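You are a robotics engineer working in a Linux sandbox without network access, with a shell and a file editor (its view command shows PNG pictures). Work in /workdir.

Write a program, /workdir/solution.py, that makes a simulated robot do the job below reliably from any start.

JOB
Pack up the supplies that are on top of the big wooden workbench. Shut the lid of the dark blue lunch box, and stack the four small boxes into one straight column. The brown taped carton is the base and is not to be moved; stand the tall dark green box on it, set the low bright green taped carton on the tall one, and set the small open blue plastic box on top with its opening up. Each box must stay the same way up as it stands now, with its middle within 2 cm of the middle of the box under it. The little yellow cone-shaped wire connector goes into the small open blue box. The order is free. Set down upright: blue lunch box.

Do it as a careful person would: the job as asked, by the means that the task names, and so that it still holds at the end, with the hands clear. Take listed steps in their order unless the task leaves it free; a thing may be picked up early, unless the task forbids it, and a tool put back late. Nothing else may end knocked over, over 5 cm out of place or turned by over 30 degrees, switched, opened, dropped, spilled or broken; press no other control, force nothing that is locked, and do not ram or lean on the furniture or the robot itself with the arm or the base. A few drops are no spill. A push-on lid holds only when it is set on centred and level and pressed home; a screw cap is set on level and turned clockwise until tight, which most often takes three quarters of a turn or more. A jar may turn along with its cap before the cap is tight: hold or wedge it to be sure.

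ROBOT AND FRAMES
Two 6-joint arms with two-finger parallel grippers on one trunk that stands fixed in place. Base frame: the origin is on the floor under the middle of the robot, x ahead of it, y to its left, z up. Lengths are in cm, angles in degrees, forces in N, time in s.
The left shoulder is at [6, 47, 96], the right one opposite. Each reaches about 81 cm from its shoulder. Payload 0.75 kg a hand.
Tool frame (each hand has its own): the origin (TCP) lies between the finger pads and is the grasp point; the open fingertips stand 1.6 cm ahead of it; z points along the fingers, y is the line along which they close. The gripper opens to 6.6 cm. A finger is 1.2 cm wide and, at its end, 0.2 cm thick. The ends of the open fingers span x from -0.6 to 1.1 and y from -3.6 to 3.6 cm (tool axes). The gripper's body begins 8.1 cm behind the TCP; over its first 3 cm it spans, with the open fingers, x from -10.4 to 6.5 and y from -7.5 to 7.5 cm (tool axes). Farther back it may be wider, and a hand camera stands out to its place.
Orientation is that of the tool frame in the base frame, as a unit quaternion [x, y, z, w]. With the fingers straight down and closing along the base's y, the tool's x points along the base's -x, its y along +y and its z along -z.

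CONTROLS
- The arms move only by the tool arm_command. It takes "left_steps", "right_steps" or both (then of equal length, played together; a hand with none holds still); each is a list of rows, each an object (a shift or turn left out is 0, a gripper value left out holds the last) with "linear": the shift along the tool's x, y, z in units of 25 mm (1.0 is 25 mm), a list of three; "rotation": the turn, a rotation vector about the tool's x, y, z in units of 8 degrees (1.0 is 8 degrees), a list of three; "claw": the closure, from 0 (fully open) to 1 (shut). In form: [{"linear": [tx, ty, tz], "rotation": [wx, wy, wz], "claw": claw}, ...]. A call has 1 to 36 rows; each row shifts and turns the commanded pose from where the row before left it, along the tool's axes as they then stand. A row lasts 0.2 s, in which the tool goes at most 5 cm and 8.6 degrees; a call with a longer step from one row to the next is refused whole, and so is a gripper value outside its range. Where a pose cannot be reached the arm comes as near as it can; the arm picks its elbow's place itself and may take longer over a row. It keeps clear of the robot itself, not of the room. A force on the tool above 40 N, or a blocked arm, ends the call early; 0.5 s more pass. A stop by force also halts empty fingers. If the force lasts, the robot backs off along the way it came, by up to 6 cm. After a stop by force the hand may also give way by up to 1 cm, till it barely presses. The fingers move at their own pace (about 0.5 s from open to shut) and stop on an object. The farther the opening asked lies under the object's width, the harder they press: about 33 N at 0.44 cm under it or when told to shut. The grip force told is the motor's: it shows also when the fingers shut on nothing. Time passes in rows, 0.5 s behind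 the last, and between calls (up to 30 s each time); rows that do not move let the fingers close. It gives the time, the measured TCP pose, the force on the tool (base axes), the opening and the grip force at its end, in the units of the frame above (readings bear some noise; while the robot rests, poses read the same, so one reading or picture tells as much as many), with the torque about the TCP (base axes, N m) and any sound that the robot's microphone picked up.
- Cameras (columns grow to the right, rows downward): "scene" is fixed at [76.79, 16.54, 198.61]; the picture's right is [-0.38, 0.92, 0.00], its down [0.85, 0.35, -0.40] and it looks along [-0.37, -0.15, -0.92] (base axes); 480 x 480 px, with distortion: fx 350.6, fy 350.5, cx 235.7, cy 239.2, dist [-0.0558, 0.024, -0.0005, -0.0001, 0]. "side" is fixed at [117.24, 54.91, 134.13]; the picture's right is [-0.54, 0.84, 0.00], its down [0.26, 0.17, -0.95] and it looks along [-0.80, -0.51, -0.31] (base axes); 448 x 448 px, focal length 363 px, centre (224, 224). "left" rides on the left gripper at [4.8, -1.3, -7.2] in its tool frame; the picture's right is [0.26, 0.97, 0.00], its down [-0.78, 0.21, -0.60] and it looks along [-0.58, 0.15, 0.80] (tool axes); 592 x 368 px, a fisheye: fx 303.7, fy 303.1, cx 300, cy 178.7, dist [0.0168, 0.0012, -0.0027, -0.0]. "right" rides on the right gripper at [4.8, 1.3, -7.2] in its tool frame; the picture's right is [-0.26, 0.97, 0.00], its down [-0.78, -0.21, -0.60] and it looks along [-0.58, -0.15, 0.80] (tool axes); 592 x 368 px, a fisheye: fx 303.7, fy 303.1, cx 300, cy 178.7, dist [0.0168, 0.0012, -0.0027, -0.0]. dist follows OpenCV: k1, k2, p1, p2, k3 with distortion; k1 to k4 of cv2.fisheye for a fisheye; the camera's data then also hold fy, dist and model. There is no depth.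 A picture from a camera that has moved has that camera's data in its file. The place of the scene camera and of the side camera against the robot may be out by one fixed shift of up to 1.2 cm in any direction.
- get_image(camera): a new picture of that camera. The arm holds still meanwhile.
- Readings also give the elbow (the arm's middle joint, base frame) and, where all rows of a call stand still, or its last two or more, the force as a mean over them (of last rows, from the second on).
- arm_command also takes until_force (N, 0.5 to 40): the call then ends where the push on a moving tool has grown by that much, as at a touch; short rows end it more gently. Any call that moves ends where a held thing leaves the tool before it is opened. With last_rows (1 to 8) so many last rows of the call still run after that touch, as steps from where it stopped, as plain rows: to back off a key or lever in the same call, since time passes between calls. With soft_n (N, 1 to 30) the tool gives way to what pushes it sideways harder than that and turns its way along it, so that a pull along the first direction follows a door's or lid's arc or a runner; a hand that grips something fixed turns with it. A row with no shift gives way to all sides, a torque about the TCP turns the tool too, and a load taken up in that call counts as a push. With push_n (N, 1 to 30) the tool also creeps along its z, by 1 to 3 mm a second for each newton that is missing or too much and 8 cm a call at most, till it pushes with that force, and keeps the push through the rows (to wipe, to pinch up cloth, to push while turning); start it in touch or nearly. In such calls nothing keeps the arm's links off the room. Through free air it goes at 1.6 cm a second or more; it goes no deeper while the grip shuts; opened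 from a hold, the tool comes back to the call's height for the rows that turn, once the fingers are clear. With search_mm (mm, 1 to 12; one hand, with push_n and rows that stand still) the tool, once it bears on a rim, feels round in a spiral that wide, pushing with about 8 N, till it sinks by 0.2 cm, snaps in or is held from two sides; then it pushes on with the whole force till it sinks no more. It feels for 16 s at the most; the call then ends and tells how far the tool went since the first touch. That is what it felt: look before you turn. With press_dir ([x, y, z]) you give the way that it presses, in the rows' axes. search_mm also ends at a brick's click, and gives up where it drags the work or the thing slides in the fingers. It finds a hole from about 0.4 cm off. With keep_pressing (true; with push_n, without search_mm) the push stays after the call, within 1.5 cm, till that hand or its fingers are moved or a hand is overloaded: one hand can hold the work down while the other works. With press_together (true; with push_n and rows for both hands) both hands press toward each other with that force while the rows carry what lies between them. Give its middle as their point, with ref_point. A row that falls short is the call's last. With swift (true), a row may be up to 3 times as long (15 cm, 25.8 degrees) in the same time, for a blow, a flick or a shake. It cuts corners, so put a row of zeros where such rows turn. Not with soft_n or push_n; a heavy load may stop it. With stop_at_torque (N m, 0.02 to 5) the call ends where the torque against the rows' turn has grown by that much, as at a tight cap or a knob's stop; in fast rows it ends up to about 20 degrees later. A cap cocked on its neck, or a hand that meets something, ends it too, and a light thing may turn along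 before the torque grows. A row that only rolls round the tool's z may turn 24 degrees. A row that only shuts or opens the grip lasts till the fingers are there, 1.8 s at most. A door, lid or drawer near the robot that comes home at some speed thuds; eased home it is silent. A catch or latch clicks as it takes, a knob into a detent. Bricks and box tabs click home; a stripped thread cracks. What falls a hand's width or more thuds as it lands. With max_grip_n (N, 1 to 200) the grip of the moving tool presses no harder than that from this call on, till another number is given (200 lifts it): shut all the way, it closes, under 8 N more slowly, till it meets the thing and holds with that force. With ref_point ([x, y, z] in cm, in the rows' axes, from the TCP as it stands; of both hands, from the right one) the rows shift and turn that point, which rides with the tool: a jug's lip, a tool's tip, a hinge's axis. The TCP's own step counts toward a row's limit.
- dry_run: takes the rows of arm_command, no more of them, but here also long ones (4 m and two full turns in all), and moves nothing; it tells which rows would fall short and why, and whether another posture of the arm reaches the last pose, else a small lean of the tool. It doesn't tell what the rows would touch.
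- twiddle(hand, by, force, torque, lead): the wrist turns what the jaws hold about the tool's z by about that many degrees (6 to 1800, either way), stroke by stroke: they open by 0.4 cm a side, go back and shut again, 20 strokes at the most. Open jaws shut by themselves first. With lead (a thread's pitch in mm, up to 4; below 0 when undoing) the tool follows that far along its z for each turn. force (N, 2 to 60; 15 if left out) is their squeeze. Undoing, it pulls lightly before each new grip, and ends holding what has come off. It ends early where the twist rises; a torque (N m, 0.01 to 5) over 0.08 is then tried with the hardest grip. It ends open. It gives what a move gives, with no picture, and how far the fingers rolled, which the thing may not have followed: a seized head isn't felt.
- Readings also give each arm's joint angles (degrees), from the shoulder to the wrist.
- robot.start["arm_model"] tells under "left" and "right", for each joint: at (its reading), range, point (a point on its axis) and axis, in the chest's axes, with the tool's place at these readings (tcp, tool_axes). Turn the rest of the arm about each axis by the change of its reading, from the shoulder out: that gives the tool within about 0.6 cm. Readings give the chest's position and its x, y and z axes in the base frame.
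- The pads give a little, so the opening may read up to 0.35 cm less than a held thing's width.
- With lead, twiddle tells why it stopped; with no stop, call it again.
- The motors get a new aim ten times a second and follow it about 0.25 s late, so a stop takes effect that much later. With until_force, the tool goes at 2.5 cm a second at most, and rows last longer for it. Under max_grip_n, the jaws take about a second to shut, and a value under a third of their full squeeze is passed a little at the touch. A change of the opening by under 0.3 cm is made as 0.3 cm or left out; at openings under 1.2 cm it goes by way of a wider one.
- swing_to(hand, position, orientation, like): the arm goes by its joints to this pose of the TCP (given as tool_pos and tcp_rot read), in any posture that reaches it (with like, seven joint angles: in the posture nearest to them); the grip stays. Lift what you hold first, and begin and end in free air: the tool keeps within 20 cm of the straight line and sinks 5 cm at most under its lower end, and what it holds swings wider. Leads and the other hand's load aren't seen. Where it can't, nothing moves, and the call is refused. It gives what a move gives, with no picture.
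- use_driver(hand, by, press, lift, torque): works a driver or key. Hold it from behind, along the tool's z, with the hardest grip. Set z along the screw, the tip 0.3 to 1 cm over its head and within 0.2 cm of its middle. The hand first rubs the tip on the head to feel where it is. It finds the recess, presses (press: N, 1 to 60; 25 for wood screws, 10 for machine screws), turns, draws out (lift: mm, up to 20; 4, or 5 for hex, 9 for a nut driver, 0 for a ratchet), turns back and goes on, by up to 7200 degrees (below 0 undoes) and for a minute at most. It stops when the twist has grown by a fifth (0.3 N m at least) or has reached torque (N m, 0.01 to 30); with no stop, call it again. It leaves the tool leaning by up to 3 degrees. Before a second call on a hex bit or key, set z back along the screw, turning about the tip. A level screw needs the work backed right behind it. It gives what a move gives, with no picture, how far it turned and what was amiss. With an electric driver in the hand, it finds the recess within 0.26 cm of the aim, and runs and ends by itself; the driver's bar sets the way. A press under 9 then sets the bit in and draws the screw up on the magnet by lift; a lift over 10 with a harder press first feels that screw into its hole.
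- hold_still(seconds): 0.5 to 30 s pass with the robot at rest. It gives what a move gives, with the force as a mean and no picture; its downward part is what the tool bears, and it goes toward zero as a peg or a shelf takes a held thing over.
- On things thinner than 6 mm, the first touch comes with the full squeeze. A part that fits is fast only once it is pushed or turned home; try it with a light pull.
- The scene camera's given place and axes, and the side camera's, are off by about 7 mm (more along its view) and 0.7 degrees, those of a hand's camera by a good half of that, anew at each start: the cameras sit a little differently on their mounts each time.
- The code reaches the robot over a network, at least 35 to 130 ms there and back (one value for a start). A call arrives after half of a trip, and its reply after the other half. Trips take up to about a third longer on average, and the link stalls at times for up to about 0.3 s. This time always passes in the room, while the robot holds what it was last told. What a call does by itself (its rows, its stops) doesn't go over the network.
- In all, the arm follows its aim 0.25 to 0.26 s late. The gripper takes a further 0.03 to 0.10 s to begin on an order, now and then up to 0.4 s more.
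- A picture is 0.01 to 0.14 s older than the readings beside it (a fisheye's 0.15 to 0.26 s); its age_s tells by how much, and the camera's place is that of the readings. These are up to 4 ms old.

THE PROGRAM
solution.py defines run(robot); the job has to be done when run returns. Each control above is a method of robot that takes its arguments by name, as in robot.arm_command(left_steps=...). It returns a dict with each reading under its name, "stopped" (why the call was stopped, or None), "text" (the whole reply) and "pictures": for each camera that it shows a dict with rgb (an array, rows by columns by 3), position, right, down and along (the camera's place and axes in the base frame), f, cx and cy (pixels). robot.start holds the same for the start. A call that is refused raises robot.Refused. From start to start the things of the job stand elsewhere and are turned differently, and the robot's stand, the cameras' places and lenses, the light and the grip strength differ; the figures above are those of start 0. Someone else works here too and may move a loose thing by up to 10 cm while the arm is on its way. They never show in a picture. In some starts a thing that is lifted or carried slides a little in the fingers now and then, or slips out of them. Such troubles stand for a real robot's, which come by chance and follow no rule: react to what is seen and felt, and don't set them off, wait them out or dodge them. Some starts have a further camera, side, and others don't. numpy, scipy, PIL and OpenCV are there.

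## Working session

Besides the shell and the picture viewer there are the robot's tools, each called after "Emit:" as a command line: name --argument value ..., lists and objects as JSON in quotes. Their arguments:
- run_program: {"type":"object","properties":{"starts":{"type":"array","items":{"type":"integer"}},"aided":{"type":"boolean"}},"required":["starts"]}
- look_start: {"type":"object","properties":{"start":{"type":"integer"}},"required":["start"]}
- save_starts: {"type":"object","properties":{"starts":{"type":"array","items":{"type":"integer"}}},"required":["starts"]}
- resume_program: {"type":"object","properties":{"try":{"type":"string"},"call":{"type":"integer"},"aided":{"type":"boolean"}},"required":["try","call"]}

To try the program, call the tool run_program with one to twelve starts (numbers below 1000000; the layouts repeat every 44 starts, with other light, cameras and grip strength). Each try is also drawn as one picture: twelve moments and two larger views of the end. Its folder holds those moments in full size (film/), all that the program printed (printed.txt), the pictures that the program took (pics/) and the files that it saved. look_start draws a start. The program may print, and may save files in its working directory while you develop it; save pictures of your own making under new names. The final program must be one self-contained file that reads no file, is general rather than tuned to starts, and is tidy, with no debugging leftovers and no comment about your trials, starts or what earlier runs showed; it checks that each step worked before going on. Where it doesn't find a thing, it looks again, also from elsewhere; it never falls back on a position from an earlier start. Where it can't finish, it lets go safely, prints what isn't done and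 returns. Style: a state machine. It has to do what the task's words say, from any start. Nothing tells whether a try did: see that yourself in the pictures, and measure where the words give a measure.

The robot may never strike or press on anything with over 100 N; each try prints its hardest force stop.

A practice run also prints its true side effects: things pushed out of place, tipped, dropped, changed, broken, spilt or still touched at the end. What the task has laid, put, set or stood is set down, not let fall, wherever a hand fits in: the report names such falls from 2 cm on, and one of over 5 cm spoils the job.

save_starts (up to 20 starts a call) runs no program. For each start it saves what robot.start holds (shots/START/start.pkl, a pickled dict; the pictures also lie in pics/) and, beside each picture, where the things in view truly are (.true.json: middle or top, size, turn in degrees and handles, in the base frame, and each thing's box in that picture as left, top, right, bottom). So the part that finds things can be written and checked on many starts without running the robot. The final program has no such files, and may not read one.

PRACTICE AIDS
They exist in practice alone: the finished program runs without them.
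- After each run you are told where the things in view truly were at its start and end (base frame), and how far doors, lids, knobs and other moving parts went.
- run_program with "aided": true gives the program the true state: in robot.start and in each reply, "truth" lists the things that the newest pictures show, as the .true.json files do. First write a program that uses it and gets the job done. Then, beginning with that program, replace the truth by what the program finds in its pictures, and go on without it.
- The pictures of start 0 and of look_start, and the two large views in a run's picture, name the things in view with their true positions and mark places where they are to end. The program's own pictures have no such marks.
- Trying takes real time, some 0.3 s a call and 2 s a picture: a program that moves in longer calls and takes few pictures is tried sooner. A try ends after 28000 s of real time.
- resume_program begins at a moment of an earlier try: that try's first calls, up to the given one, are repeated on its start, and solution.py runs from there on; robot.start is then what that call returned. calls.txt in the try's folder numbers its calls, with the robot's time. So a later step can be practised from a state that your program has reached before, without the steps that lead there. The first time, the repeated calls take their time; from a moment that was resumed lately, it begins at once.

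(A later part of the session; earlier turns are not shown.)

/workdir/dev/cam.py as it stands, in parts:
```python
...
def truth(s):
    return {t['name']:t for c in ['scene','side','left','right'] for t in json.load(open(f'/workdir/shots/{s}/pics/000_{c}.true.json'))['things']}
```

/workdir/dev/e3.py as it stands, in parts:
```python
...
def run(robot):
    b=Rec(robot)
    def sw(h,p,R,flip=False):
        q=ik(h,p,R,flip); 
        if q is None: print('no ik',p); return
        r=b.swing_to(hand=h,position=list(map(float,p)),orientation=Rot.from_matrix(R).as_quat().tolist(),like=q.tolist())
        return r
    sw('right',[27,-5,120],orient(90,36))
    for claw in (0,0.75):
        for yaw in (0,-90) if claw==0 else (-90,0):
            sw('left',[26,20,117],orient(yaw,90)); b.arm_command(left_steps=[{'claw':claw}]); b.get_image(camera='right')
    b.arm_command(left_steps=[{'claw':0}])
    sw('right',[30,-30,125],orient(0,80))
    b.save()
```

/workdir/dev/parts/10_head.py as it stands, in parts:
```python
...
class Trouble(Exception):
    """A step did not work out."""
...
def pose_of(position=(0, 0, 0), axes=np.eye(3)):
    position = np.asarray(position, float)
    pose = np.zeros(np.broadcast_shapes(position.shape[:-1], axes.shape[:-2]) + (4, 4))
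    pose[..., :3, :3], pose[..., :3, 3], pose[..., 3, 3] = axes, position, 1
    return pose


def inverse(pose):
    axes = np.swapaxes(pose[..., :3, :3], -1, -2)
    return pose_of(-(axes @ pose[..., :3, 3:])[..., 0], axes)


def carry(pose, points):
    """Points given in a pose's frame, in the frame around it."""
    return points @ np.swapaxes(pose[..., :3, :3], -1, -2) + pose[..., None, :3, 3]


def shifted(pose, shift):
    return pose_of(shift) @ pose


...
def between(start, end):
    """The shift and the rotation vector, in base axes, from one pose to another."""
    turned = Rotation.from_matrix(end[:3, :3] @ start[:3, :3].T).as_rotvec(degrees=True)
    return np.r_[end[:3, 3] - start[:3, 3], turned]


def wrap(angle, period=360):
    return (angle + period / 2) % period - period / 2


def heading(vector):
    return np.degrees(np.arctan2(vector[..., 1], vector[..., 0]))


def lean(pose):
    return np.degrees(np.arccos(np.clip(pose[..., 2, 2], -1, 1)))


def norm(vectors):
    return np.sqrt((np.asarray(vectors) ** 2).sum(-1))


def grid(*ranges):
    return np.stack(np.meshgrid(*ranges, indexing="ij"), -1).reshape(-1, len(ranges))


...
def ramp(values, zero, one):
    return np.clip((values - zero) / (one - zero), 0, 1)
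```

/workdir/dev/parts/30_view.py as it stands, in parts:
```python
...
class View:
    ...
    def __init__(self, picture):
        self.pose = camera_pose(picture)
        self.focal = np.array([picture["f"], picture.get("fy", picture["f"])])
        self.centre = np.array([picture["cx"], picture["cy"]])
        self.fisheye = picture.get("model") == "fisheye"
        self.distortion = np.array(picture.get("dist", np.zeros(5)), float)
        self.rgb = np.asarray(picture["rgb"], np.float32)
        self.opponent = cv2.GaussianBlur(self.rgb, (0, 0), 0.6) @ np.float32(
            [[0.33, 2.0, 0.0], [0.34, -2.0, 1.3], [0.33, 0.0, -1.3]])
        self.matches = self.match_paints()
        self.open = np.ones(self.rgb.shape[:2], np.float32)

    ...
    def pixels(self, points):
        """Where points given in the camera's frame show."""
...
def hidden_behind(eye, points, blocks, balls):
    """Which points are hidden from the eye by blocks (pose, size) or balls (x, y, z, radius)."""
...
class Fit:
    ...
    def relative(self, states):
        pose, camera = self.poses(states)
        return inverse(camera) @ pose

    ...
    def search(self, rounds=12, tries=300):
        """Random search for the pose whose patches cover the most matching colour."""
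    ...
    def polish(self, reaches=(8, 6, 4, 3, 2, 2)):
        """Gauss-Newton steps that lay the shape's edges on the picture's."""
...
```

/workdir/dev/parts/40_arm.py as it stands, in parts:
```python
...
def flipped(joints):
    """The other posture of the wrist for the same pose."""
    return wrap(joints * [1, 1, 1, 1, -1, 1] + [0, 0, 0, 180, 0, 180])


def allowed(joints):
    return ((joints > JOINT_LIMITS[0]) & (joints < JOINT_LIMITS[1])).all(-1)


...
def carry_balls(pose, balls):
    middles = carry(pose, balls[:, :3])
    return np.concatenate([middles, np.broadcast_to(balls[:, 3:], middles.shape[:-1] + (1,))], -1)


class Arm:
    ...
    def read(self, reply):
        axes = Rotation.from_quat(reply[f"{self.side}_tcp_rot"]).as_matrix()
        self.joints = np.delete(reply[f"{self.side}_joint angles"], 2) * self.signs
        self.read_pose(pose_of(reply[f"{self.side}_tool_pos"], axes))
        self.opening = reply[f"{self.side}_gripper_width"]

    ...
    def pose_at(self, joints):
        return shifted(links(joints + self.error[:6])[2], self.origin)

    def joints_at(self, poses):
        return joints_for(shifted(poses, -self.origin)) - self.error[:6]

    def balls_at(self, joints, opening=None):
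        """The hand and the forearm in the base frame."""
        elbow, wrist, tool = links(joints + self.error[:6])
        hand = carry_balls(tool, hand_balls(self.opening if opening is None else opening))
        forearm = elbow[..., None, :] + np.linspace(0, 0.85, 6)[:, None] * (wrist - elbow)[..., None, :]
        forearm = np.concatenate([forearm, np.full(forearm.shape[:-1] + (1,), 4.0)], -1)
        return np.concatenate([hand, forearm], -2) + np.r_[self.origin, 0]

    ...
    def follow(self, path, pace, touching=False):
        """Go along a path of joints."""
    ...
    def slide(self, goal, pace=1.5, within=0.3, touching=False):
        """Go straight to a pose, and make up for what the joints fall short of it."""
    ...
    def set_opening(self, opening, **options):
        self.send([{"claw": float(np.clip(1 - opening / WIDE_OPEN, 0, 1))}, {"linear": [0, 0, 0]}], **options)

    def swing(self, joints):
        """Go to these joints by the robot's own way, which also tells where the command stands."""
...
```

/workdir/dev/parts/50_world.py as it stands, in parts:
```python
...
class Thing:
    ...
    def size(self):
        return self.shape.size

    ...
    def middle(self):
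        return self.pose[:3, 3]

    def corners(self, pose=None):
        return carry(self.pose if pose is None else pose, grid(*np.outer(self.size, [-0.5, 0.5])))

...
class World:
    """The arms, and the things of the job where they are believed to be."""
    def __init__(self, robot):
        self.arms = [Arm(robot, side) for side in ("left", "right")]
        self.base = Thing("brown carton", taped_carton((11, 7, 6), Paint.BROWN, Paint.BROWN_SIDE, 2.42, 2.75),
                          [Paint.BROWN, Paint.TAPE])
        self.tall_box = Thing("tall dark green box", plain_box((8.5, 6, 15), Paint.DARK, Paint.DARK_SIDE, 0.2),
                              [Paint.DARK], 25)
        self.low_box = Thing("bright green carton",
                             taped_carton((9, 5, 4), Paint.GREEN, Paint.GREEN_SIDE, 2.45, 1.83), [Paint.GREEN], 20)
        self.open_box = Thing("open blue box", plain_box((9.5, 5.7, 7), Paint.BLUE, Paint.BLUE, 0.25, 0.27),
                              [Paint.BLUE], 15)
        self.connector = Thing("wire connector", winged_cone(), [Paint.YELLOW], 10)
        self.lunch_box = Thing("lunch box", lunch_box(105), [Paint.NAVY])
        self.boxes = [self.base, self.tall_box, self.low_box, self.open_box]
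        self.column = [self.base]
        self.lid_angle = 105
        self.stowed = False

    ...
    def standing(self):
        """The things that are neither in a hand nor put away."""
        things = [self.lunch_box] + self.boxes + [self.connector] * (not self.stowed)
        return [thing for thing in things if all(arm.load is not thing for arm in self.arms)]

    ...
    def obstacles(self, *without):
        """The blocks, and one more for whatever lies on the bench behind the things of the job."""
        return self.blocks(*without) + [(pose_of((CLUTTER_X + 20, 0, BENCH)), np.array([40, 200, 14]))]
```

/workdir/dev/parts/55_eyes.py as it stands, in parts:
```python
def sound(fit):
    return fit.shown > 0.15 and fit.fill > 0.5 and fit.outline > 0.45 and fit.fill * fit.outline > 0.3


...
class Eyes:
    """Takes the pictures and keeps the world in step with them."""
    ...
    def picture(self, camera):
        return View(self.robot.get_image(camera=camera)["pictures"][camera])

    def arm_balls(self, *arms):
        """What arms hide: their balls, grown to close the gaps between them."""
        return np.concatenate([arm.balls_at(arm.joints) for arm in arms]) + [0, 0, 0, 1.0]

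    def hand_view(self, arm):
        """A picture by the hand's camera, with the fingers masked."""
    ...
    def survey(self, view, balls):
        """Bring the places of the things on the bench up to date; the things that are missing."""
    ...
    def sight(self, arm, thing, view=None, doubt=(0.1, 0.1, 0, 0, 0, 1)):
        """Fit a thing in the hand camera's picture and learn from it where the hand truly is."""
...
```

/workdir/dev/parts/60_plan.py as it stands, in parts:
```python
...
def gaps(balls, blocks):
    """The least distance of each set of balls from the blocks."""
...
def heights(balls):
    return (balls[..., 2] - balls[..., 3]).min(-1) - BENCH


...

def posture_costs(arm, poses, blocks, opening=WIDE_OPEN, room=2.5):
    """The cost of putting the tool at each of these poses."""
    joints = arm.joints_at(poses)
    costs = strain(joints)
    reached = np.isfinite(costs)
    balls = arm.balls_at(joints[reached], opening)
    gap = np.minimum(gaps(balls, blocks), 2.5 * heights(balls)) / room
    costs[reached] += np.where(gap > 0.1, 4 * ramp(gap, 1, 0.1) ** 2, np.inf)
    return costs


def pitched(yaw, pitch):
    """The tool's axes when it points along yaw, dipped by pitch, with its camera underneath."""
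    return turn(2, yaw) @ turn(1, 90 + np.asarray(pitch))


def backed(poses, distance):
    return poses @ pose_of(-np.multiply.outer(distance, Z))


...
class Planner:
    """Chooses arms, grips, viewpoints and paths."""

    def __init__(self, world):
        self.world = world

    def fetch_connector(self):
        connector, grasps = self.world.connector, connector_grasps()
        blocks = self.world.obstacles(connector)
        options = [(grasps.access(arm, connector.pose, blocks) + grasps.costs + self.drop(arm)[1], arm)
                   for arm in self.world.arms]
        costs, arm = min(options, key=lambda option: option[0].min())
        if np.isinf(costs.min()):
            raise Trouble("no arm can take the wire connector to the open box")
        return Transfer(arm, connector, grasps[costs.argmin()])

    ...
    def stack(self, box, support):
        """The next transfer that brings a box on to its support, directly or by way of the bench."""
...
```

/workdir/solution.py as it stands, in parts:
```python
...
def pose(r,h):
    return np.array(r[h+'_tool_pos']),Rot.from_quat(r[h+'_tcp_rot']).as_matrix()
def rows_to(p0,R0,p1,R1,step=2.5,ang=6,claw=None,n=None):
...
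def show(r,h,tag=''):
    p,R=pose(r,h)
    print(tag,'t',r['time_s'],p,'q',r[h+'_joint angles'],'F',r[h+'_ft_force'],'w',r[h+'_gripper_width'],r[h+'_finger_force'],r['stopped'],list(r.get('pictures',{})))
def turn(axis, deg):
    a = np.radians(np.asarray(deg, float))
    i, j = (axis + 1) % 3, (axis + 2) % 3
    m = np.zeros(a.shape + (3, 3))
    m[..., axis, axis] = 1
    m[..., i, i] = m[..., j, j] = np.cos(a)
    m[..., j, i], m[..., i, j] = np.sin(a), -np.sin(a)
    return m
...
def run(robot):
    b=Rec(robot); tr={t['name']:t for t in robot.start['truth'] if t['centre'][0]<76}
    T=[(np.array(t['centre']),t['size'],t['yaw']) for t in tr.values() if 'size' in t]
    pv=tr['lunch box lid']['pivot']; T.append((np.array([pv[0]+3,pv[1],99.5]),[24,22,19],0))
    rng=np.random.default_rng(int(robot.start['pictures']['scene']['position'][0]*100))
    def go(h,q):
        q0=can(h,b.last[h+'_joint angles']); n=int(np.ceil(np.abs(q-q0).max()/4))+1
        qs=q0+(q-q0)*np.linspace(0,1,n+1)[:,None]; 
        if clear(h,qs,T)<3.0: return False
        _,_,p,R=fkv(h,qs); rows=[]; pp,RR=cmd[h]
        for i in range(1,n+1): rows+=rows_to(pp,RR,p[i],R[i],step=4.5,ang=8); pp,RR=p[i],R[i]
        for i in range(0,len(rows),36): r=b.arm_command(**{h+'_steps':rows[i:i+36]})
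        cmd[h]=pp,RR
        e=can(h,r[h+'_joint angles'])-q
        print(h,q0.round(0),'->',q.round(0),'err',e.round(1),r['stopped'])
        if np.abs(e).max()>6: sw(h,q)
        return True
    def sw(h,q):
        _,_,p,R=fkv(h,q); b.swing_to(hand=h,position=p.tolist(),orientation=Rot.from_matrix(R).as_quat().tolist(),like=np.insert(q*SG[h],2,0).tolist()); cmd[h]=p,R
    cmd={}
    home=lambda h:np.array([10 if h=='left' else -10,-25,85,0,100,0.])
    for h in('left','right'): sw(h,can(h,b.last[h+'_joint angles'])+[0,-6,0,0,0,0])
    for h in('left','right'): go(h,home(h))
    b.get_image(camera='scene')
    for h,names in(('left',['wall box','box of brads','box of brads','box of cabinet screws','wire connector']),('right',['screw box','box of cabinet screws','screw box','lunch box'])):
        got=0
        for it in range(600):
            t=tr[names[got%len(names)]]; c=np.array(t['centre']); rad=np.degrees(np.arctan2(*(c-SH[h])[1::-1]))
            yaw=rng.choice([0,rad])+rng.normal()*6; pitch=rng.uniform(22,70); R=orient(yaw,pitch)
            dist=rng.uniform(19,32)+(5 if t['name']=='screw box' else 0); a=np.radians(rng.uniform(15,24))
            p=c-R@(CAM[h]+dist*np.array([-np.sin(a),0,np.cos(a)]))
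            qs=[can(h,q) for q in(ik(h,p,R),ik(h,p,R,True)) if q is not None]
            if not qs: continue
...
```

View /workdir/dev/a.png

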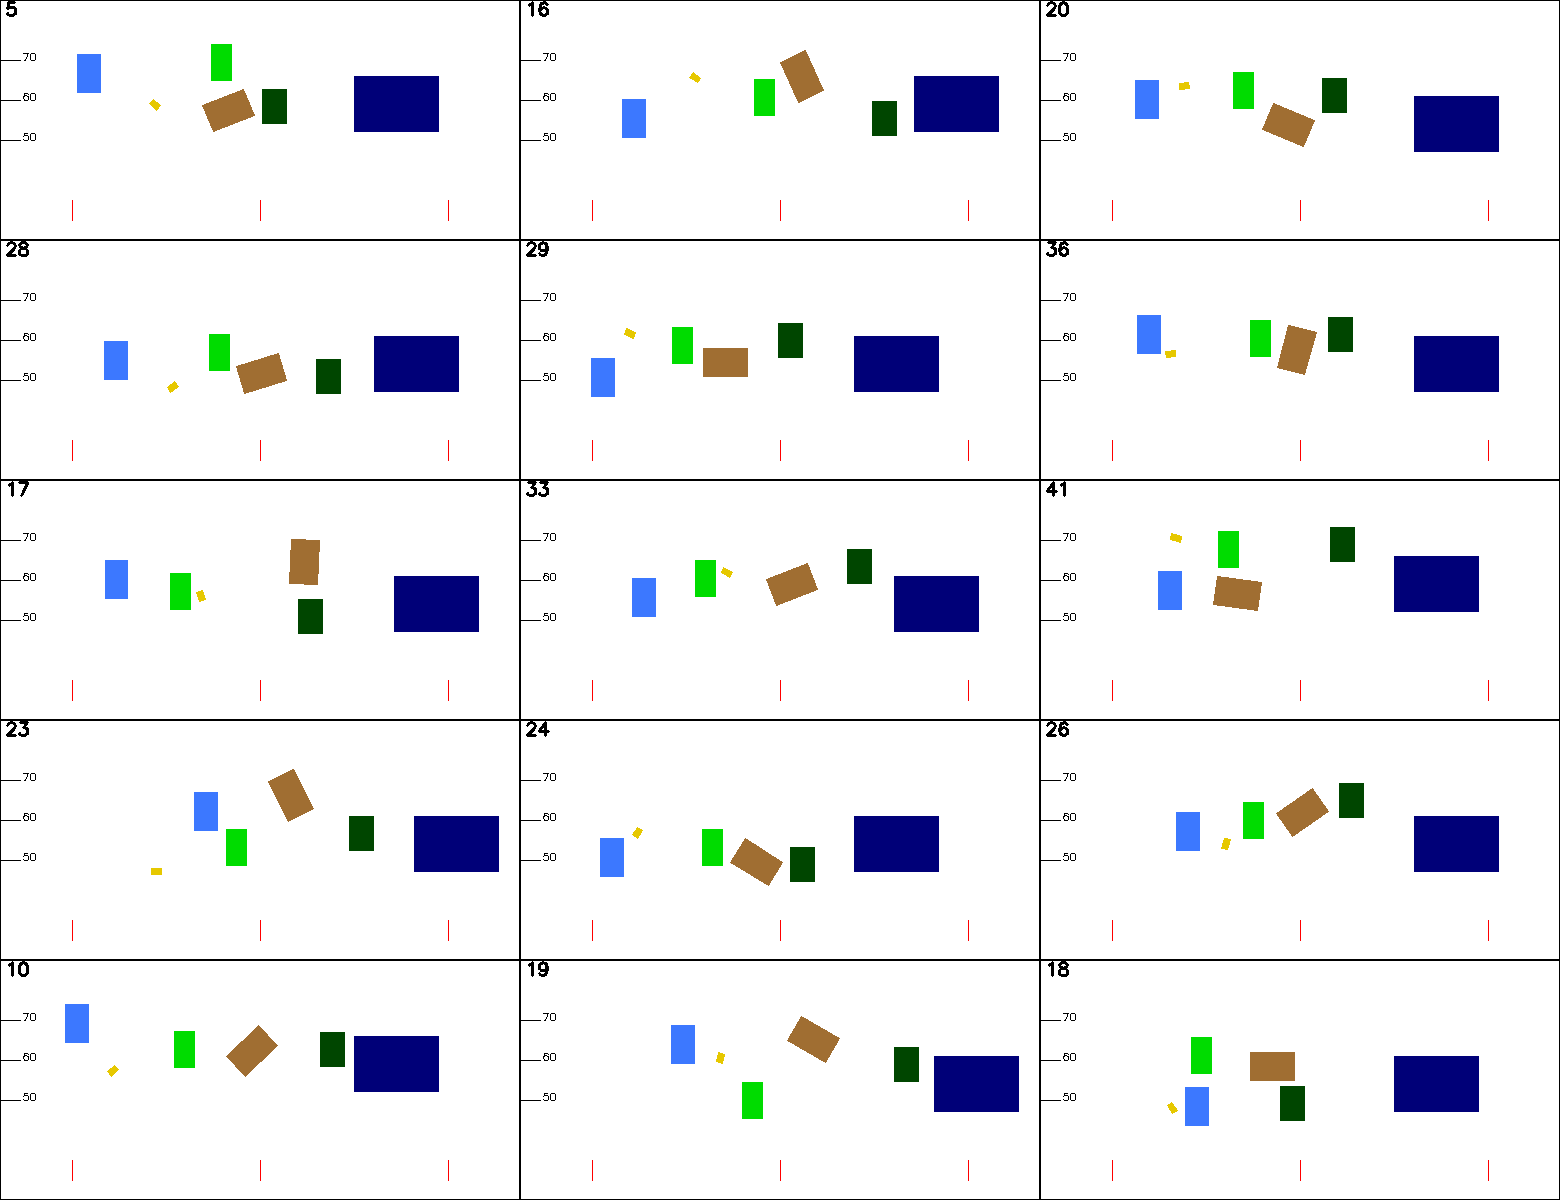

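```bash
cd /workdir/dev; cat > parts/65_route.py <<'E'
def levelled(arm, path):
    """The path with its wrist joints bent so that the load stays upright between the ends."""
    def tilts(joints):
        return (arm.pose_at(joints) @ arm.grip)[..., :2, 2]

    wanted = np.linspace(tilts(path[0]), tilts(path[-1]), len(path))
    path = path.copy()
    for _ in range(4):
        misses = wanted - tilts(path)
        slopes = (tilts(path[:, None] + 0.01 * np.eye(6)[3:]) - tilts(path)[:, None]) / 0.01
        square = np.swapaxes(slopes, 1, 2) @ slopes + 2e-5 * np.eye(2)
        path[:, 3:] += np.clip((slopes @ np.linalg.solve(square, misses[..., None]))[..., 0], -15, 15)
    upright = norm(wanted - tilts(path)).max() < 0.15 and np.abs(np.diff(path, axis=0)).max() < 9
    return path if upright else None


class Router:
    """Finds a path of joints for one arm, clear of the things, the bench and the other arm."""

    def __init__(self, world, arm, room):
        self.arm, self.room = arm, room
        self.blocks = world.obstacles() + world.other(arm).blocks()
        self.load = None if arm.load is None else carry_balls(arm.grip, arm.load.balls())
        self.upright = arm.load in world.boxes

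    def clearances(self, joints):
        balls = self.arm.balls_at(joints)
        if self.load is not None:
            balls = np.concatenate([balls, carry_balls(self.arm.pose_at(joints), self.load)], -2)
        return np.minimum(gaps(balls, self.blocks), heights(balls))

    def through(self, *stops):
        """The path through these joints, or None if it comes too near something."""
        path = [stops[0][None]]
        for start, end in zip(stops[:-1], stops[1:]):
            path.append(np.linspace(start, end, int(np.abs(end - start).max() / 2) + 2)[1:])
        path = np.concatenate(path)
        path = levelled(self.arm, path) if self.upright else path
        if path is None or not allowed(path[len(path) // 8 + 1:]).all():
            return None
        gone = np.r_[0, np.cumsum(norm(np.diff(self.arm.pose_at(path)[:, :3, 3], axis=0)))]
        clearances = self.clearances(path)
        needed = np.minimum(clearances[0] + 0.12 * gone, clearances[-1] + 0.12 * (gone[-1] - gone)) - 0.3
        return path if (clearances > np.minimum(needed, self.room)).all() else None

    def stops_near(self, joints):
        """Postures a little above and behind one, the nearest first."""
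        pose = self.arm.pose_at(joints)
        inward = (self.arm.shoulder - pose[:3, 3]) * [1, 1, 0]
        moves = [up * Z + back * way for up in (0, 5, 11, 19, 28) for back in (0, 6, 14, 24)
                 for way in (-pose[:3, 2], inward / norm(inward)) if up or back]
        stops = nearest_wrist(self.arm.joints_at(shifted(pose, np.array(sorted(moves, key=norm)))), joints)
        stops = stops[allowed(stops) & (stops[:, 2] > min(joints[2], 42))]
        return [stop for stop in stops if self.clearances(stop) > self.room]

    def route(self, goal):
        start = self.arm.joints
        path = self.through(start, goal)
        if path is not None:
            return path
        firsts = [stop for stop in self.stops_near(start) if self.through(start, stop) is not None]
        lasts = [stop for stop in self.stops_near(goal) if self.through(stop, goal) is not None]
        ways = [[stop] for stop in firsts + lasts] + list(itertools.product(firsts, lasts))
        ways.sort(key=lambda way: norm(np.diff([start, *way, goal], axis=0)[:, :3]).sum())
        ways = ways[:60] + ways[60::max(len(ways) // 120, 1)]
        if not self.upright:
            ways += [[first, self.arm.home, last] for first in firsts[::4] for last in lasts[::4]]
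        for way in ways:
            path = self.through(start, *way, goal)
            if path is not None:
                return path
        return None


def nearest_wrist(joints, like):
    """Of the wrist's two postures, the one nearer to `like` that leaves room to move."""
    other = flipped(joints)
    nearer = (norm(other - like) < norm(joints - like)) & (np.abs(other[..., [3, 5]]).max(-1) < 130)
    return np.where((nearer & allowed(other))[..., None], other, joints)


def viewpoints(world, arm, sights, distance, elevation, room, facing=None):
    """Poses from which the hand's camera sees the things at the given poses, the best first.

    `distance`, `elevation` and the heading `facing` are what is liked, not what must be.
    """
    points = np.concatenate([thing.corners(pose) * 0.8 + pose[:3, 3] * 0.2 for thing, pose in sights])
    target = (points.min(0) + points.max(0)) / 2
    radial = heading(target - arm.shoulder)
    yaw, slope, far, above = grid(radial + np.arange(-48, 49, 12), np.arange(-5, 76, 8),
                                  distance * np.array([0.8, 1, 1.2, 1.5, 1.9]), [0, 8, 18]).T
    spread = np.degrees(np.arctan(np.ptp(points[:, 2]) * 0.62 / far))
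    angle = np.radians(np.maximum(spread + 9, 15) + above)
    axes = pitched(yaw, slope + np.degrees(angle))
    ray = np.c_[-np.sin(angle), -0.13 * np.sign(arm.mount[1, 3]) * np.sin(angle), np.cos(angle)]
    poses = pose_of(target - (axes @ (arm.mount[:3, 3] + ray * far[:, None])[..., None])[..., 0], axes)
    other = world.other(arm)
    costs = posture_costs(arm, poses, world.obstacles() + other.blocks() + [
        (pose, thing.size) for thing, pose in sights], room=room * 1.5, least=room)
    costs += 3 * np.abs(np.log(far / distance)) + np.abs(slope - elevation) / 25 + above / 40
    costs += np.abs(wrap(yaw - (radial if facing is None else facing))) / 60
    best = np.argsort(costs)[:150]
    best = best[np.isfinite(costs[best])]
    blocks, balls = world.blocks(*[thing for thing, _ in sights]), other.balls_at(other.joints)
    hidden = [hidden_behind((poses[index] @ arm.mount)[:3, 3], points, blocks, balls).mean() for index in best]
    return poses[best[np.argsort(costs[best] + 6 * np.array(hidden))]]


E
python3 - <<'E'
s=open('/workdir/dev/parts/60_plan.py').read()
s=s.replace('''def posture_costs(arm, poses, blocks, opening=WIDE_OPEN, room=2.5):
    """The cost of putting the tool at each of these poses."""''','''def posture_costs(arm, poses, blocks, opening=WIDE_OPEN, room=2.5, least=0.25):
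    """The cost of putting the tool at each of these poses: `room` around it is ample."""''')
s=s.replace('''    gap = np.minimum(gaps(balls, blocks), 2.5 * heights(balls)) / room
    costs[reached] += np.where(gap > 0.1, 4 * ramp(gap, 1, 0.1) ** 2, np.inf)
''','''    gap = np.minimum(gaps(balls, blocks), heights(balls) + np.minimum(1.5 * heights(balls), 1.2))
    costs[reached] += np.where(gap > least, 4 * ramp(gap, room, least) ** 2, np.inf)
''')
open('/workdir/dev/parts/60_plan.py','w').write(s)
E
cat > parts/70_skills.py <<'E'
# ------------------------------------------------------------------------------------ skills

class Skills:
    """The single acts that the job is made of. Each checks itself and raises Trouble if it fails."""

    def __init__(self, world, eyes):
        self.world, self.eyes = world, eyes

    def travel(self, arm, goals, room=3.5):
        """Go to the first of these postures that a clear path leads to."""
        for share in (1, 0.5):
            router = Router(self.world, arm, room * share)
            for goal in goals:
                path = router.route(goal) if allowed(goal) else None
                if path is not None:
                    arm.follow(path, 3.0 if arm.load else 4.0)
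                    return
        raise Trouble(f"no clear way for the {arm.side} arm")

    def go(self, arm, poses, room=3.5):
        joints = arm.joints_at(np.reshape(poses, (-1, 4, 4)))
        self.travel(arm, [*nearest_wrist(joints, arm.joints), joints[0]] if len(joints) else [], room)

    def park(self, arm):
        if np.abs(arm.joints - arm.home).max() > 3:
            self.travel(arm, [arm.home])

    def inspect(self, arm, thing, distance=24, elevation=35, room=3.0, facing=None):
        """Go and look at a thing from near by, and from elsewhere if that fails."""
        poses = viewpoints(self.world, arm, [(thing, thing.pose)], distance, elevation, room, facing)
        for _ in range(2):
            self.go(arm, poses[:4], room + 0.5)
            if self.eyes.sight(arm, thing):
                return
            poses = poses[norm(poses[:, :3, 3] - arm.pose[:3, 3]) > 6]
        raise Trouble(f"the {thing.name} is not where it was")

    def pick(self, transfer):
        arm, thing, grasp = transfer.arm, transfer.thing, transfer.grasp
        self.park(self.world.other(arm))
        arm.set_opening(WIDE_OPEN)
        self.inspect(arm, thing, facing=heading((thing.pose @ grasp.poses)[:3, 2]))
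        self.go(arm, backed(thing.pose @ grasp.poses, grasp.gates + 1.2))
        arm.set_opening(grasp.opening)
        for attempt in range(7):
            if not self.eyes.sight(arm, thing):
                raise Trouble(f"the {thing.name} does not show between the fingers")
            gate = backed(thing.pose @ grasp.poses, grasp.gates)
            off = (inverse(gate) @ arm.pose)[:3, 3]
            if attempt and abs(off[1]) < 0.1 + 0.02 * attempt and abs(off[0]) < 0.4:
                break
            arm.slide(gate, within=0.1)
        else:
            raise Trouble(f"the fingers do not line up with the {thing.name}")
        arm.slide(thing.pose @ grasp.poses, pace=1.0)
        arm.set_opening(0, max_grip_n=thing.squeeze)
        width = thing.size[1]
        if not width - 0.8 < arm.opening < max(width + 0.3, 2.6):
            self.let_go(arm, grasp.gates)
            raise Trouble(f"the fingers missed the {thing.name}")
        arm.load, arm.grip = thing, inverse(arm.pose) @ thing.pose
        arm.grip = inverse(pose_of(inverse(arm.grip)[:3, 3] * [1, 0, 1], grasp.poses[:3, :3]))
        arm.slide(shifted(arm.pose, 2.5 * Z), pace=0.8, within=1)

    def let_go(self, arm, gate, opening=WIDE_OPEN):
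        if arm.load:
            arm.load.pose = arm.pose @ arm.grip
        arm.load = None
        arm.set_opening(opening)
        arm.slide(backed(arm.pose, gate + 1), pace=1.0, within=1.5)

    def watch(self, watcher, arm, reference):
        """Measure with the other hand's camera where the load is, and correct what is believed."""
        view = self.eyes.hand_view(watcher)
        if not self.eyes.sight(watcher, reference, view, doubt=np.zeros(6)):
            return False
        fit = Fit(view, arm.load.shape, arm.pose @ arm.grip, [0.9, 0.9, 0.9, 4, 4, 4],
                  blocks=self.world.blocks(), balls=self.eyes.arm_balls(arm)).search().polish()
        if not sound(fit):
            return False
        hand = arm.pose
        arm.error[6:] += (fit.pose @ inverse(arm.grip))[:3, 3] - hand[:3, 3]
        arm.grip = inverse(arm.pose) @ fit.pose
        return True

    def place(self, transfer):
        arm, box, place = transfer.arm, transfer.thing, transfer.place
        watcher = self.world.other(arm)
        reference = transfer.support or self.world.base
        inward = (arm.shoulder - place[:3, 3]) * [1, 1, 0]
        self.go(arm, shifted(place, 4 * Z + 4 * inward / norm(inward)) @ inverse(arm.grip))
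        poses = viewpoints(self.world, watcher, [(box, place), (reference, reference.pose),
                                                 (box, arm.pose @ arm.grip)], 30, 20, 4)
        self.go(watcher, poses[:4])
        for height in (1.8, 1.8, 1.2, -0.2, -0.2, -0.2):
            if not self.watch(watcher, arm, reference):
                raise Trouble(f"the {box.name} is not to be seen in the hand")
            off = (arm.pose @ arm.grip)[:3, 3] - place[:3, 3]
            if off[2] < 0.25:
                break
            arm.slide(shifted(place, height * Z) @ inverse(arm.grip), pace=0.8, within=0.2, touching=height < 0)
        self.let_go(arm, transfer.grasp.gates)
        box.pose = pose_of(np.r_[box.middle[:2], place[2, 3]], turn(2, heading(box.pose[:3, 0])))
        if transfer.support:
            self.world.column.append(box)
        self.eyes.sight(watcher, box)


E
cat > dbg.py <<'E'


# ---- debug tail
import pickle, time, traceback
np.set_printoptions(linewidth=200, suppress=True, precision=2)
NAMES = {'brown carton': 'box of cabinet screws', 'tall dark green box': 'screw box', 'bright green carton': 'box of brads',
         'open blue box': 'wall box', 'wire connector': 'wire connector', 'lunch box': 'lunch box'}
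LOG = open('log.txt', 'w')
def log(*a): print(*a, file=LOG, flush=True)
class Proxy:
    def __init__(s, robot): s.r = robot; s.start = robot.start; s.Refused = robot.Refused; s.n = 0; s.calls = [('start', {}, robot.start)]; s.truth = {}; s.seen(robot.start); s.pic = 0
    def seen(s, o):
        for t in o.get('truth', []) or []:
            if t['centre'][0] < 78 or t['name'] != 'wire connector': s.truth[t['name']] = t
    def __getattr__(s, n):
        def f(**k):
            o = getattr(s.r, n)(**k); s.n += 1; s.seen(o)
            if n != 'get_image':
                h = k.get('hand') or ('left' if 'left_steps' in k else 'right')
                extra = [l for l in o['text'].split('\n') if not l.startswith(('left_', 'right_', 'chest', 'time_s', 'left joints', 'right joints', 'truth'))]
                log('  #%d t%.0f %s %s' % (s.n, o['time_s'], h[0], len(k.get(h + '_steps', [])) or n), np.array(o[h + '_tool_pos']), 'q', np.delete(o[h + '_joint angles'], 2).round().astype(int),
                    'F', np.round(o[h + '_ft_force']).astype(int), 'w', o[h + '_gripper_width'], o[h + '_finger_force'], {a: b for a, b in k.items() if n == 'arm_command' and 'steps' not in a} or '', o['stopped'] or '', str(extra)[:300] if extra else '')
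            else: s.pic += 1; log('  #%d pic %s' % (s.n, k['camera']))
            return o
        return f
FITS = []
def drawfit(im, f, col=(255, 0, 255)):
    rel = f.relative(f.state); eye = inverse(rel)[:3, 3]
    for e in f.shape.edges:
        m, h = e.middle, e.half
        if max((eye - m) @ a for a in e.faces) > 0:
            uv = f.view.pixels(carry(rel, m + np.linspace(-1, 1, 9)[:, None] * h))
            if np.abs(uv).max() < 3000: cv2.polylines(im, [(uv * 8).astype(np.int32)], False, col, 1, cv2.LINE_AA, 3)
def instrument(P):
    import copy
    def wrapm(cls, name, after=None, before=None):
        old = getattr(cls, name)
        def new(self, *a, **k):
            if before: before(self, *a, **k)
            r = old(self, *a, **k)
            if after: after(self, r, *a, **k)
            return r
        setattr(cls, name, new)
    def init_after(f, r, *a, **k): f.made = (P.n, f.view.pose.copy(), f.view.open.copy() if f.view.fisheye else None)
    wrapm(Fit, '__init__', init_after)
    def polish_after(f, r, *a, **k):
        if not f.view.fisheye or len(f.shape.edges) == 6 and f.outline <= .9: return
        im = getattr(f.view, 'im', None)
        if im is None: im = f.view.im = (f.view.rgb * (0.7 + 0.3 * f.view.open[..., None])).astype(np.uint8); f.view.k = 0
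        drawfit(im, f, (255, 0, 255) if sound(f) else (255, 0, 0)); f.view.k += 1
        txt = '#%d f%.2f s%.2f o%.2f x%.1f' % (P.n, f.fill, f.shown, f.outline, norm(f.state))
        cv2.putText(im, txt, (3, 368 - 16 * f.view.k + 10), 0, 0.5, (0, 0, 0), 3); cv2.putText(im, txt, (3, 368 - 16 * f.view.k + 10), 0, 0.5, (255, 255, 0), 1)
        cv2.imwrite('fit%03d.jpg' % P.n, im[..., ::-1])
        log('    fit', f.shape.size, txt, 'pose', f.pose[:3, 3], 'yaw%.1f lean%.1f' % (heading(f.pose[:3, 0]), lean(f.pose)), 'cam', (f.state @ f.doubt.T)[6:])
        if DUMP: pickle.dump(dict(rgb=f.view.rgb.astype(np.uint8), view={k: getattr(f.view, k) for k in ('focal', 'centre', 'fisheye', 'distortion')}, pose=f.made[1], open=f.made[2] > .5, size=f.shape.size, guess=f.guess, doubt=f.doubt, pivot=f.pivot, blocks=f.blocks, balls=f.balls, state=f.state), open('fit%03d_%d.pkl' % (P.n, f.view.k), 'wb'))
    wrapm(Fit, 'polish', polish_after)
    def follow_after(arm, r, path, *a, **k): log('    follow miss', between(arm.pose_at(path[-1]), arm.pose), 'dq', arm.joints - path[-1], 'moved', (path[-1] - path[0]).round(1))
    wrapm(Arm, 'follow', follow_after)
    def tr(name):
        t = P.truth.get(NAMES[name]); return '' if not t else 'truth %s yaw %s tilt %s' % (t['centre'], t.get('yaw'), t.get('tilt'))
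    def survey_after(e, r, *a, **k):
        for t in e.world.standing(): log('    survey', t.name, None if t.pose is None else (t.middle, round(float(heading(t.pose[:3, 0])))), tr(t.name))
        log('    missing', [t.name for t in r])
    wrapm(Eyes, 'survey', survey_after)
    wrapm(Eyes, 'sight', lambda e, r, arm, thing, *a, **k: log('    sight', arm.side, thing.name, 'OK' if r else 'FAIL', 'err', arm.error, 'rel', (inverse(thing.pose) @ arm.pose)[:3, 3], tr(thing.name)))
    def tdesc(s, t): log('==', t.arm.side, t.thing.name, 'pitch %.0f' % np.degrees(np.arcsin(-t.grasp.poses[2, 2])), t.grasp.poses[:3, 3], 'gate %.1f' % t.grasp.gates, None if t.place is None else (t.place[:3, 3], round(float(heading(t.place[:3, 0])))), t.support and t.support.name)
    wrapm(Skills, 'pick', before=tdesc); wrapm(Skills, 'place', before=lambda s, t: log('== place'))
    wrapm(Skills, 'watch', lambda s, r, w, arm, ref, *a, **k: log('    watch', r, 'load', (arm.pose @ arm.grip)[:3, 3], 'grip', inverse(arm.grip)[:3, 3], 'lean %.1f' % lean(arm.pose @ arm.grip), 'shift', arm.error[6:], tr(arm.load.name)))
    return wrapm
DUMP = True
E
cat > x1.py <<'E'
def run(robot):
    P=Proxy(robot); instrument(P)
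    try:
        w=World(P); eyes=Eyes(P,w); sk=Skills(w,eyes); pl=Planner(w)
        for a in w.arms: a.swing(a.home)
        eyes.survey(eyes.picture('scene'),eyes.arm_balls(*w.arms))
        for a,t in zip(w.arms,(w.open_box,w.tall_box)):
            sk.inspect(a,t,distance=36,elevation=45,room=7); sk.park(a)
        w.stowed=True
        for b in w.boxes[1:]:
            while b not in w.column:
                t=pl.stack(b,w.column[-1]); sk.pick(t); sk.place(t)
                for a in (t.arm,w.other(t.arm)): sk.park(a)
                eyes.survey(eyes.picture('scene'),eyes.arm_balls(*w.arms))
    except Exception: log(traceback.format_exc()); print(traceback.format_exc()[-600:])
E
cat > mk.sh <<'E'
#!/bin/bash
# mk.sh [experiment]  -> solution.py with debug tail
cd /workdir/dev; if [ -n "$1" ]; then cat parts/[1-8]*.py dbg.py $1 > ../solution.py; else cat parts/*.py dbg.py dbg_run.py > ../solution.py; fi; python3 -m py_compile ../solution.py && wc -l ../solution.py
E
chmod +x mk.sh; ./mk.sh x1.py
```

```text
1457 ../solution.py
```

Emit:
run_program --starts '[38]' --aided true

```text
start 38: the program ran to its end; ended at 8 s after 5 calls; force stops 0; side effects: none; picture: runs/008_start38/film.png
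truly, at the start (base frame, cm): lunch box lid middle [42.8, -29.0, 101.0], turned to 105.0 degrees (shut 0.0, open 105.0); screw box middle [57.2, -0.2, 97.5], turned 0.0 degrees; box of cabinet screws middle [59.1, 10.3, 93.0], turned 13.0 degrees; box of brads middle [58.0, 25.0, 92.0], turned 0.0 degrees; wall box middle [64.2, 34.1, 93.5], turned 0.0 degrees; wire connector middle [49.9, 43.8, 91.2], turned 48.0 degrees; lunch box middle [54.0, -29.0, 92.1], turned 90.0 degrees
truly, at the end (base frame, cm): lunch box lid middle [42.8, -29.0, 101.0], turned to 105.0 degrees (shut 0.0, open 105.0); screw box middle [57.2, -0.2, 97.5], turned 0.0 degrees; box of cabinet screws middle [59.1, 10.3, 93.0], turned 13.0 degrees; box of brads middle [58.0, 25.0, 92.0], turned 0.0 degrees; wall box middle [64.2, 34.1, 93.5], turned 0.0 degrees; wire connector middle [49.9, 43.8, 91.2], turned 48.0 degrees; lunch box middle [54.0, -29.0, 92.1], turned 90.0 degrees; drywall patch middle [82.0, 27.0, 90.6], turned -85.0 degrees
truly, parts that move: lunch box lid turns from 0 (shut) to 105 (open) degrees: 105 at the start, 105 to 105 on the way, 105 at the end
lution.py", line 1412, in new
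    r = old(self, *a, **k)
  File "solution.py", line 954, in sight
    view = view or self.hand_view(arm)
                   ~~~~~~~~~~~~~~^^^^^
  File "solution.py", line 888, in hand_view
    cv2.fillConvexPoly(view.open, cv2.convexHull(pixels[step:step + 2, :, side].reshape(-1, 2)), 0)
                                  ~~~~~~~~~~~~~~^^^^^^^^^^^^^^^^^^^^^^^^^^^^^^^^^^^^^^^^^^^^^^^
cv2.error: OpenCV(4.12.0) /io/opencv/modules/imgproc/src/convhull.cpp:143: error: (-215:Assertion failed) total >= 0 && (depth == CV_32F || depth == CV_32S) in function 'convexHull'
```

```bash
cd /workdir/dev; wc -l parts/*; sed -i 's/cv2.convexHull(pixels\[step:step + 2, :, side\].reshape(-1, 2))/cv2.convexHull(np.vstack(pixels[step:step + 2, :, side]))/' parts/55_eyes.py; cat ../runs/008_start38/log.txt | head -20; ./mk.sh x1.py
```

```text
  109 parts/10_head.py
   14 parts/15_paint.py
  147 parts/20_shapes.py
  269 parts/30_view.py
  243 parts/40_arm.py
   72 parts/50_world.py
  110 parts/55_eyes.py
  192 parts/60_plan.py
  108 parts/65_route.py
  108 parts/70_skills.py
 1372 total
  #1 t2 l swing_to [ 31.63  51.4  121.46] q [-10 -24  85   0 100   0] F [ 9  1 13] w 6.61 0.0   
  #2 t3 r swing_to [ 31.54 -51.4  120.81] q [-10 -24  86   0 101   0] F [ 1  1 -7] w 6.61 0.0   
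  #3 pic scene
    survey lunch box (array([ 53.83, -30.76,  92.15]), 0) truth [54.0, -29.0, 92.1] yaw 90.0 tilt 0
    survey brown carton (array([59.15,  8.82, 93.  ]), 12) truth [59.1, 10.3, 93.0] yaw 13.0 tilt 0
    survey tall dark green box (array([57.28, -1.72, 97.5 ]), 0) truth [57.2, -0.2, 97.5] yaw 0.0 tilt 0
    survey bright green carton (array([58.14, 23.53, 92.  ]), 0) truth [58.0, 25.0, 92.0] yaw 0.0 tilt 0
    survey open blue box (array([64.4 , 32.75, 93.5 ]), 0) truth [64.2, 34.1, 93.5] yaw 0.0 tilt 0
    survey wire connector (array([50.08, 42.43, 91.2 ]), 60) truth [49.9, 43.8, 91.2] yaw 48.0 tilt 0
    missing []
  #4 t8 l 12 [ 46.44  37.21 114.22] q [14 -8 90  0 67  0] F [1 0 6] w 6.61 0.0   
    follow miss [-0.12  0.01 -0.19  0.21  0.31 -0.21] dq [-0.03 -0.07  0.31  0.02  0.11  0.22] moved [-23.2  15.3   4.4  -0.2 -33.2   0.3]
  #5 pic left
    fit [2.6  6.61 2.8 ] #5 f0.99 s1.00 o1.00 x1.8 pose [0. 0. 0.] yaw0.0 lean0.0 cam [-0.04  0.19  0.56 -0.11  0.14 -0.1 ]
Traceback (most recent call last):
  File "solution.py", line 1450, in run
    sk.inspect(a,t,distance=36,elevation=45,room=7); sk.park(a)
    ~~~~~~~~~~^^^^^^^^^^^^^^^^^^^^^^^^^^^^^^^^^^^^^
  File "solution.py", line 1297, in inspect
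    if self.eyes.sight(arm, thing):
1457 ../solution.py
```

Emit:
run_program --starts '[38]' --aided true

```text
start 38: the program ran to its end; ended at 42 s after 21 calls; force stops 0; side effects: none; picture: runs/009_start38/film.png
truly, at the start (base frame, cm): lunch box lid middle [42.8, -29.0, 101.0], turned to 105.0 degrees (shut 0.0, open 105.0); screw box middle [57.2, -0.2, 97.5], turned 0.0 degrees; box of cabinet screws middle [59.1, 10.3, 93.0], turned 13.0 degrees; box of brads middle [58.0, 25.0, 92.0], turned 0.0 degrees; wall box middle [64.2, 34.1, 93.5], turned 0.0 degrees; wire connector middle [49.9, 43.8, 91.2], turned 48.0 degrees; lunch box middle [54.0, -29.0, 92.1], turned 90.0 degrees
truly, at the end (base frame, cm): lunch box lid middle [42.8, -29.0, 101.0], turned to 105.0 degrees (shut 0.0, open 105.0); screw box middle [57.2, -0.2, 97.5], turned 0.0 degrees; box of cabinet screws middle [59.1, 10.3, 93.0], turned 13.0 degrees; box of brads middle [58.0, 25.0, 92.0], turned 0.0 degrees; wall box middle [64.2, 34.1, 93.5], turned 0.0 degrees; wire connector middle [49.9, 43.8, 91.2], turned 48.0 degrees; lunch box middle [54.0, -29.0, 92.1], turned 90.0 degrees; wire connector middle [82.0, 12.1, 97.3], turned -90.0 degrees; junction box middle [82.0, 9.5, 93.1], turned -90.0 degrees; drilled drawer front middle [81.0, -12.0, 90.9], turned -90.0 degrees; drywall patch middle [82.0, 27.0, 90.6], turned -85.0 degrees
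truly, parts that move: lunch box lid turns from 0 (shut) to 105 (open) degrees: 105 at the start, 105 to 105 on the way, 105 at the end
Traceback (most recent call last):
  File "solution.py", line 1454, in run
    t=pl.stack(b,w.column[-1]); sk.pick(t); sk.place(t)
                                ~~~~~~~^^^
  File "solution.py", line 1412, in new
    r = old(self, *a, **k)
  File "solution.py", line 1311, in pick
    raise Trouble(f"the {thing.name} does not show between the fingers")
<run_path>.Trouble: the tall dark green box does not show between the fingers
```

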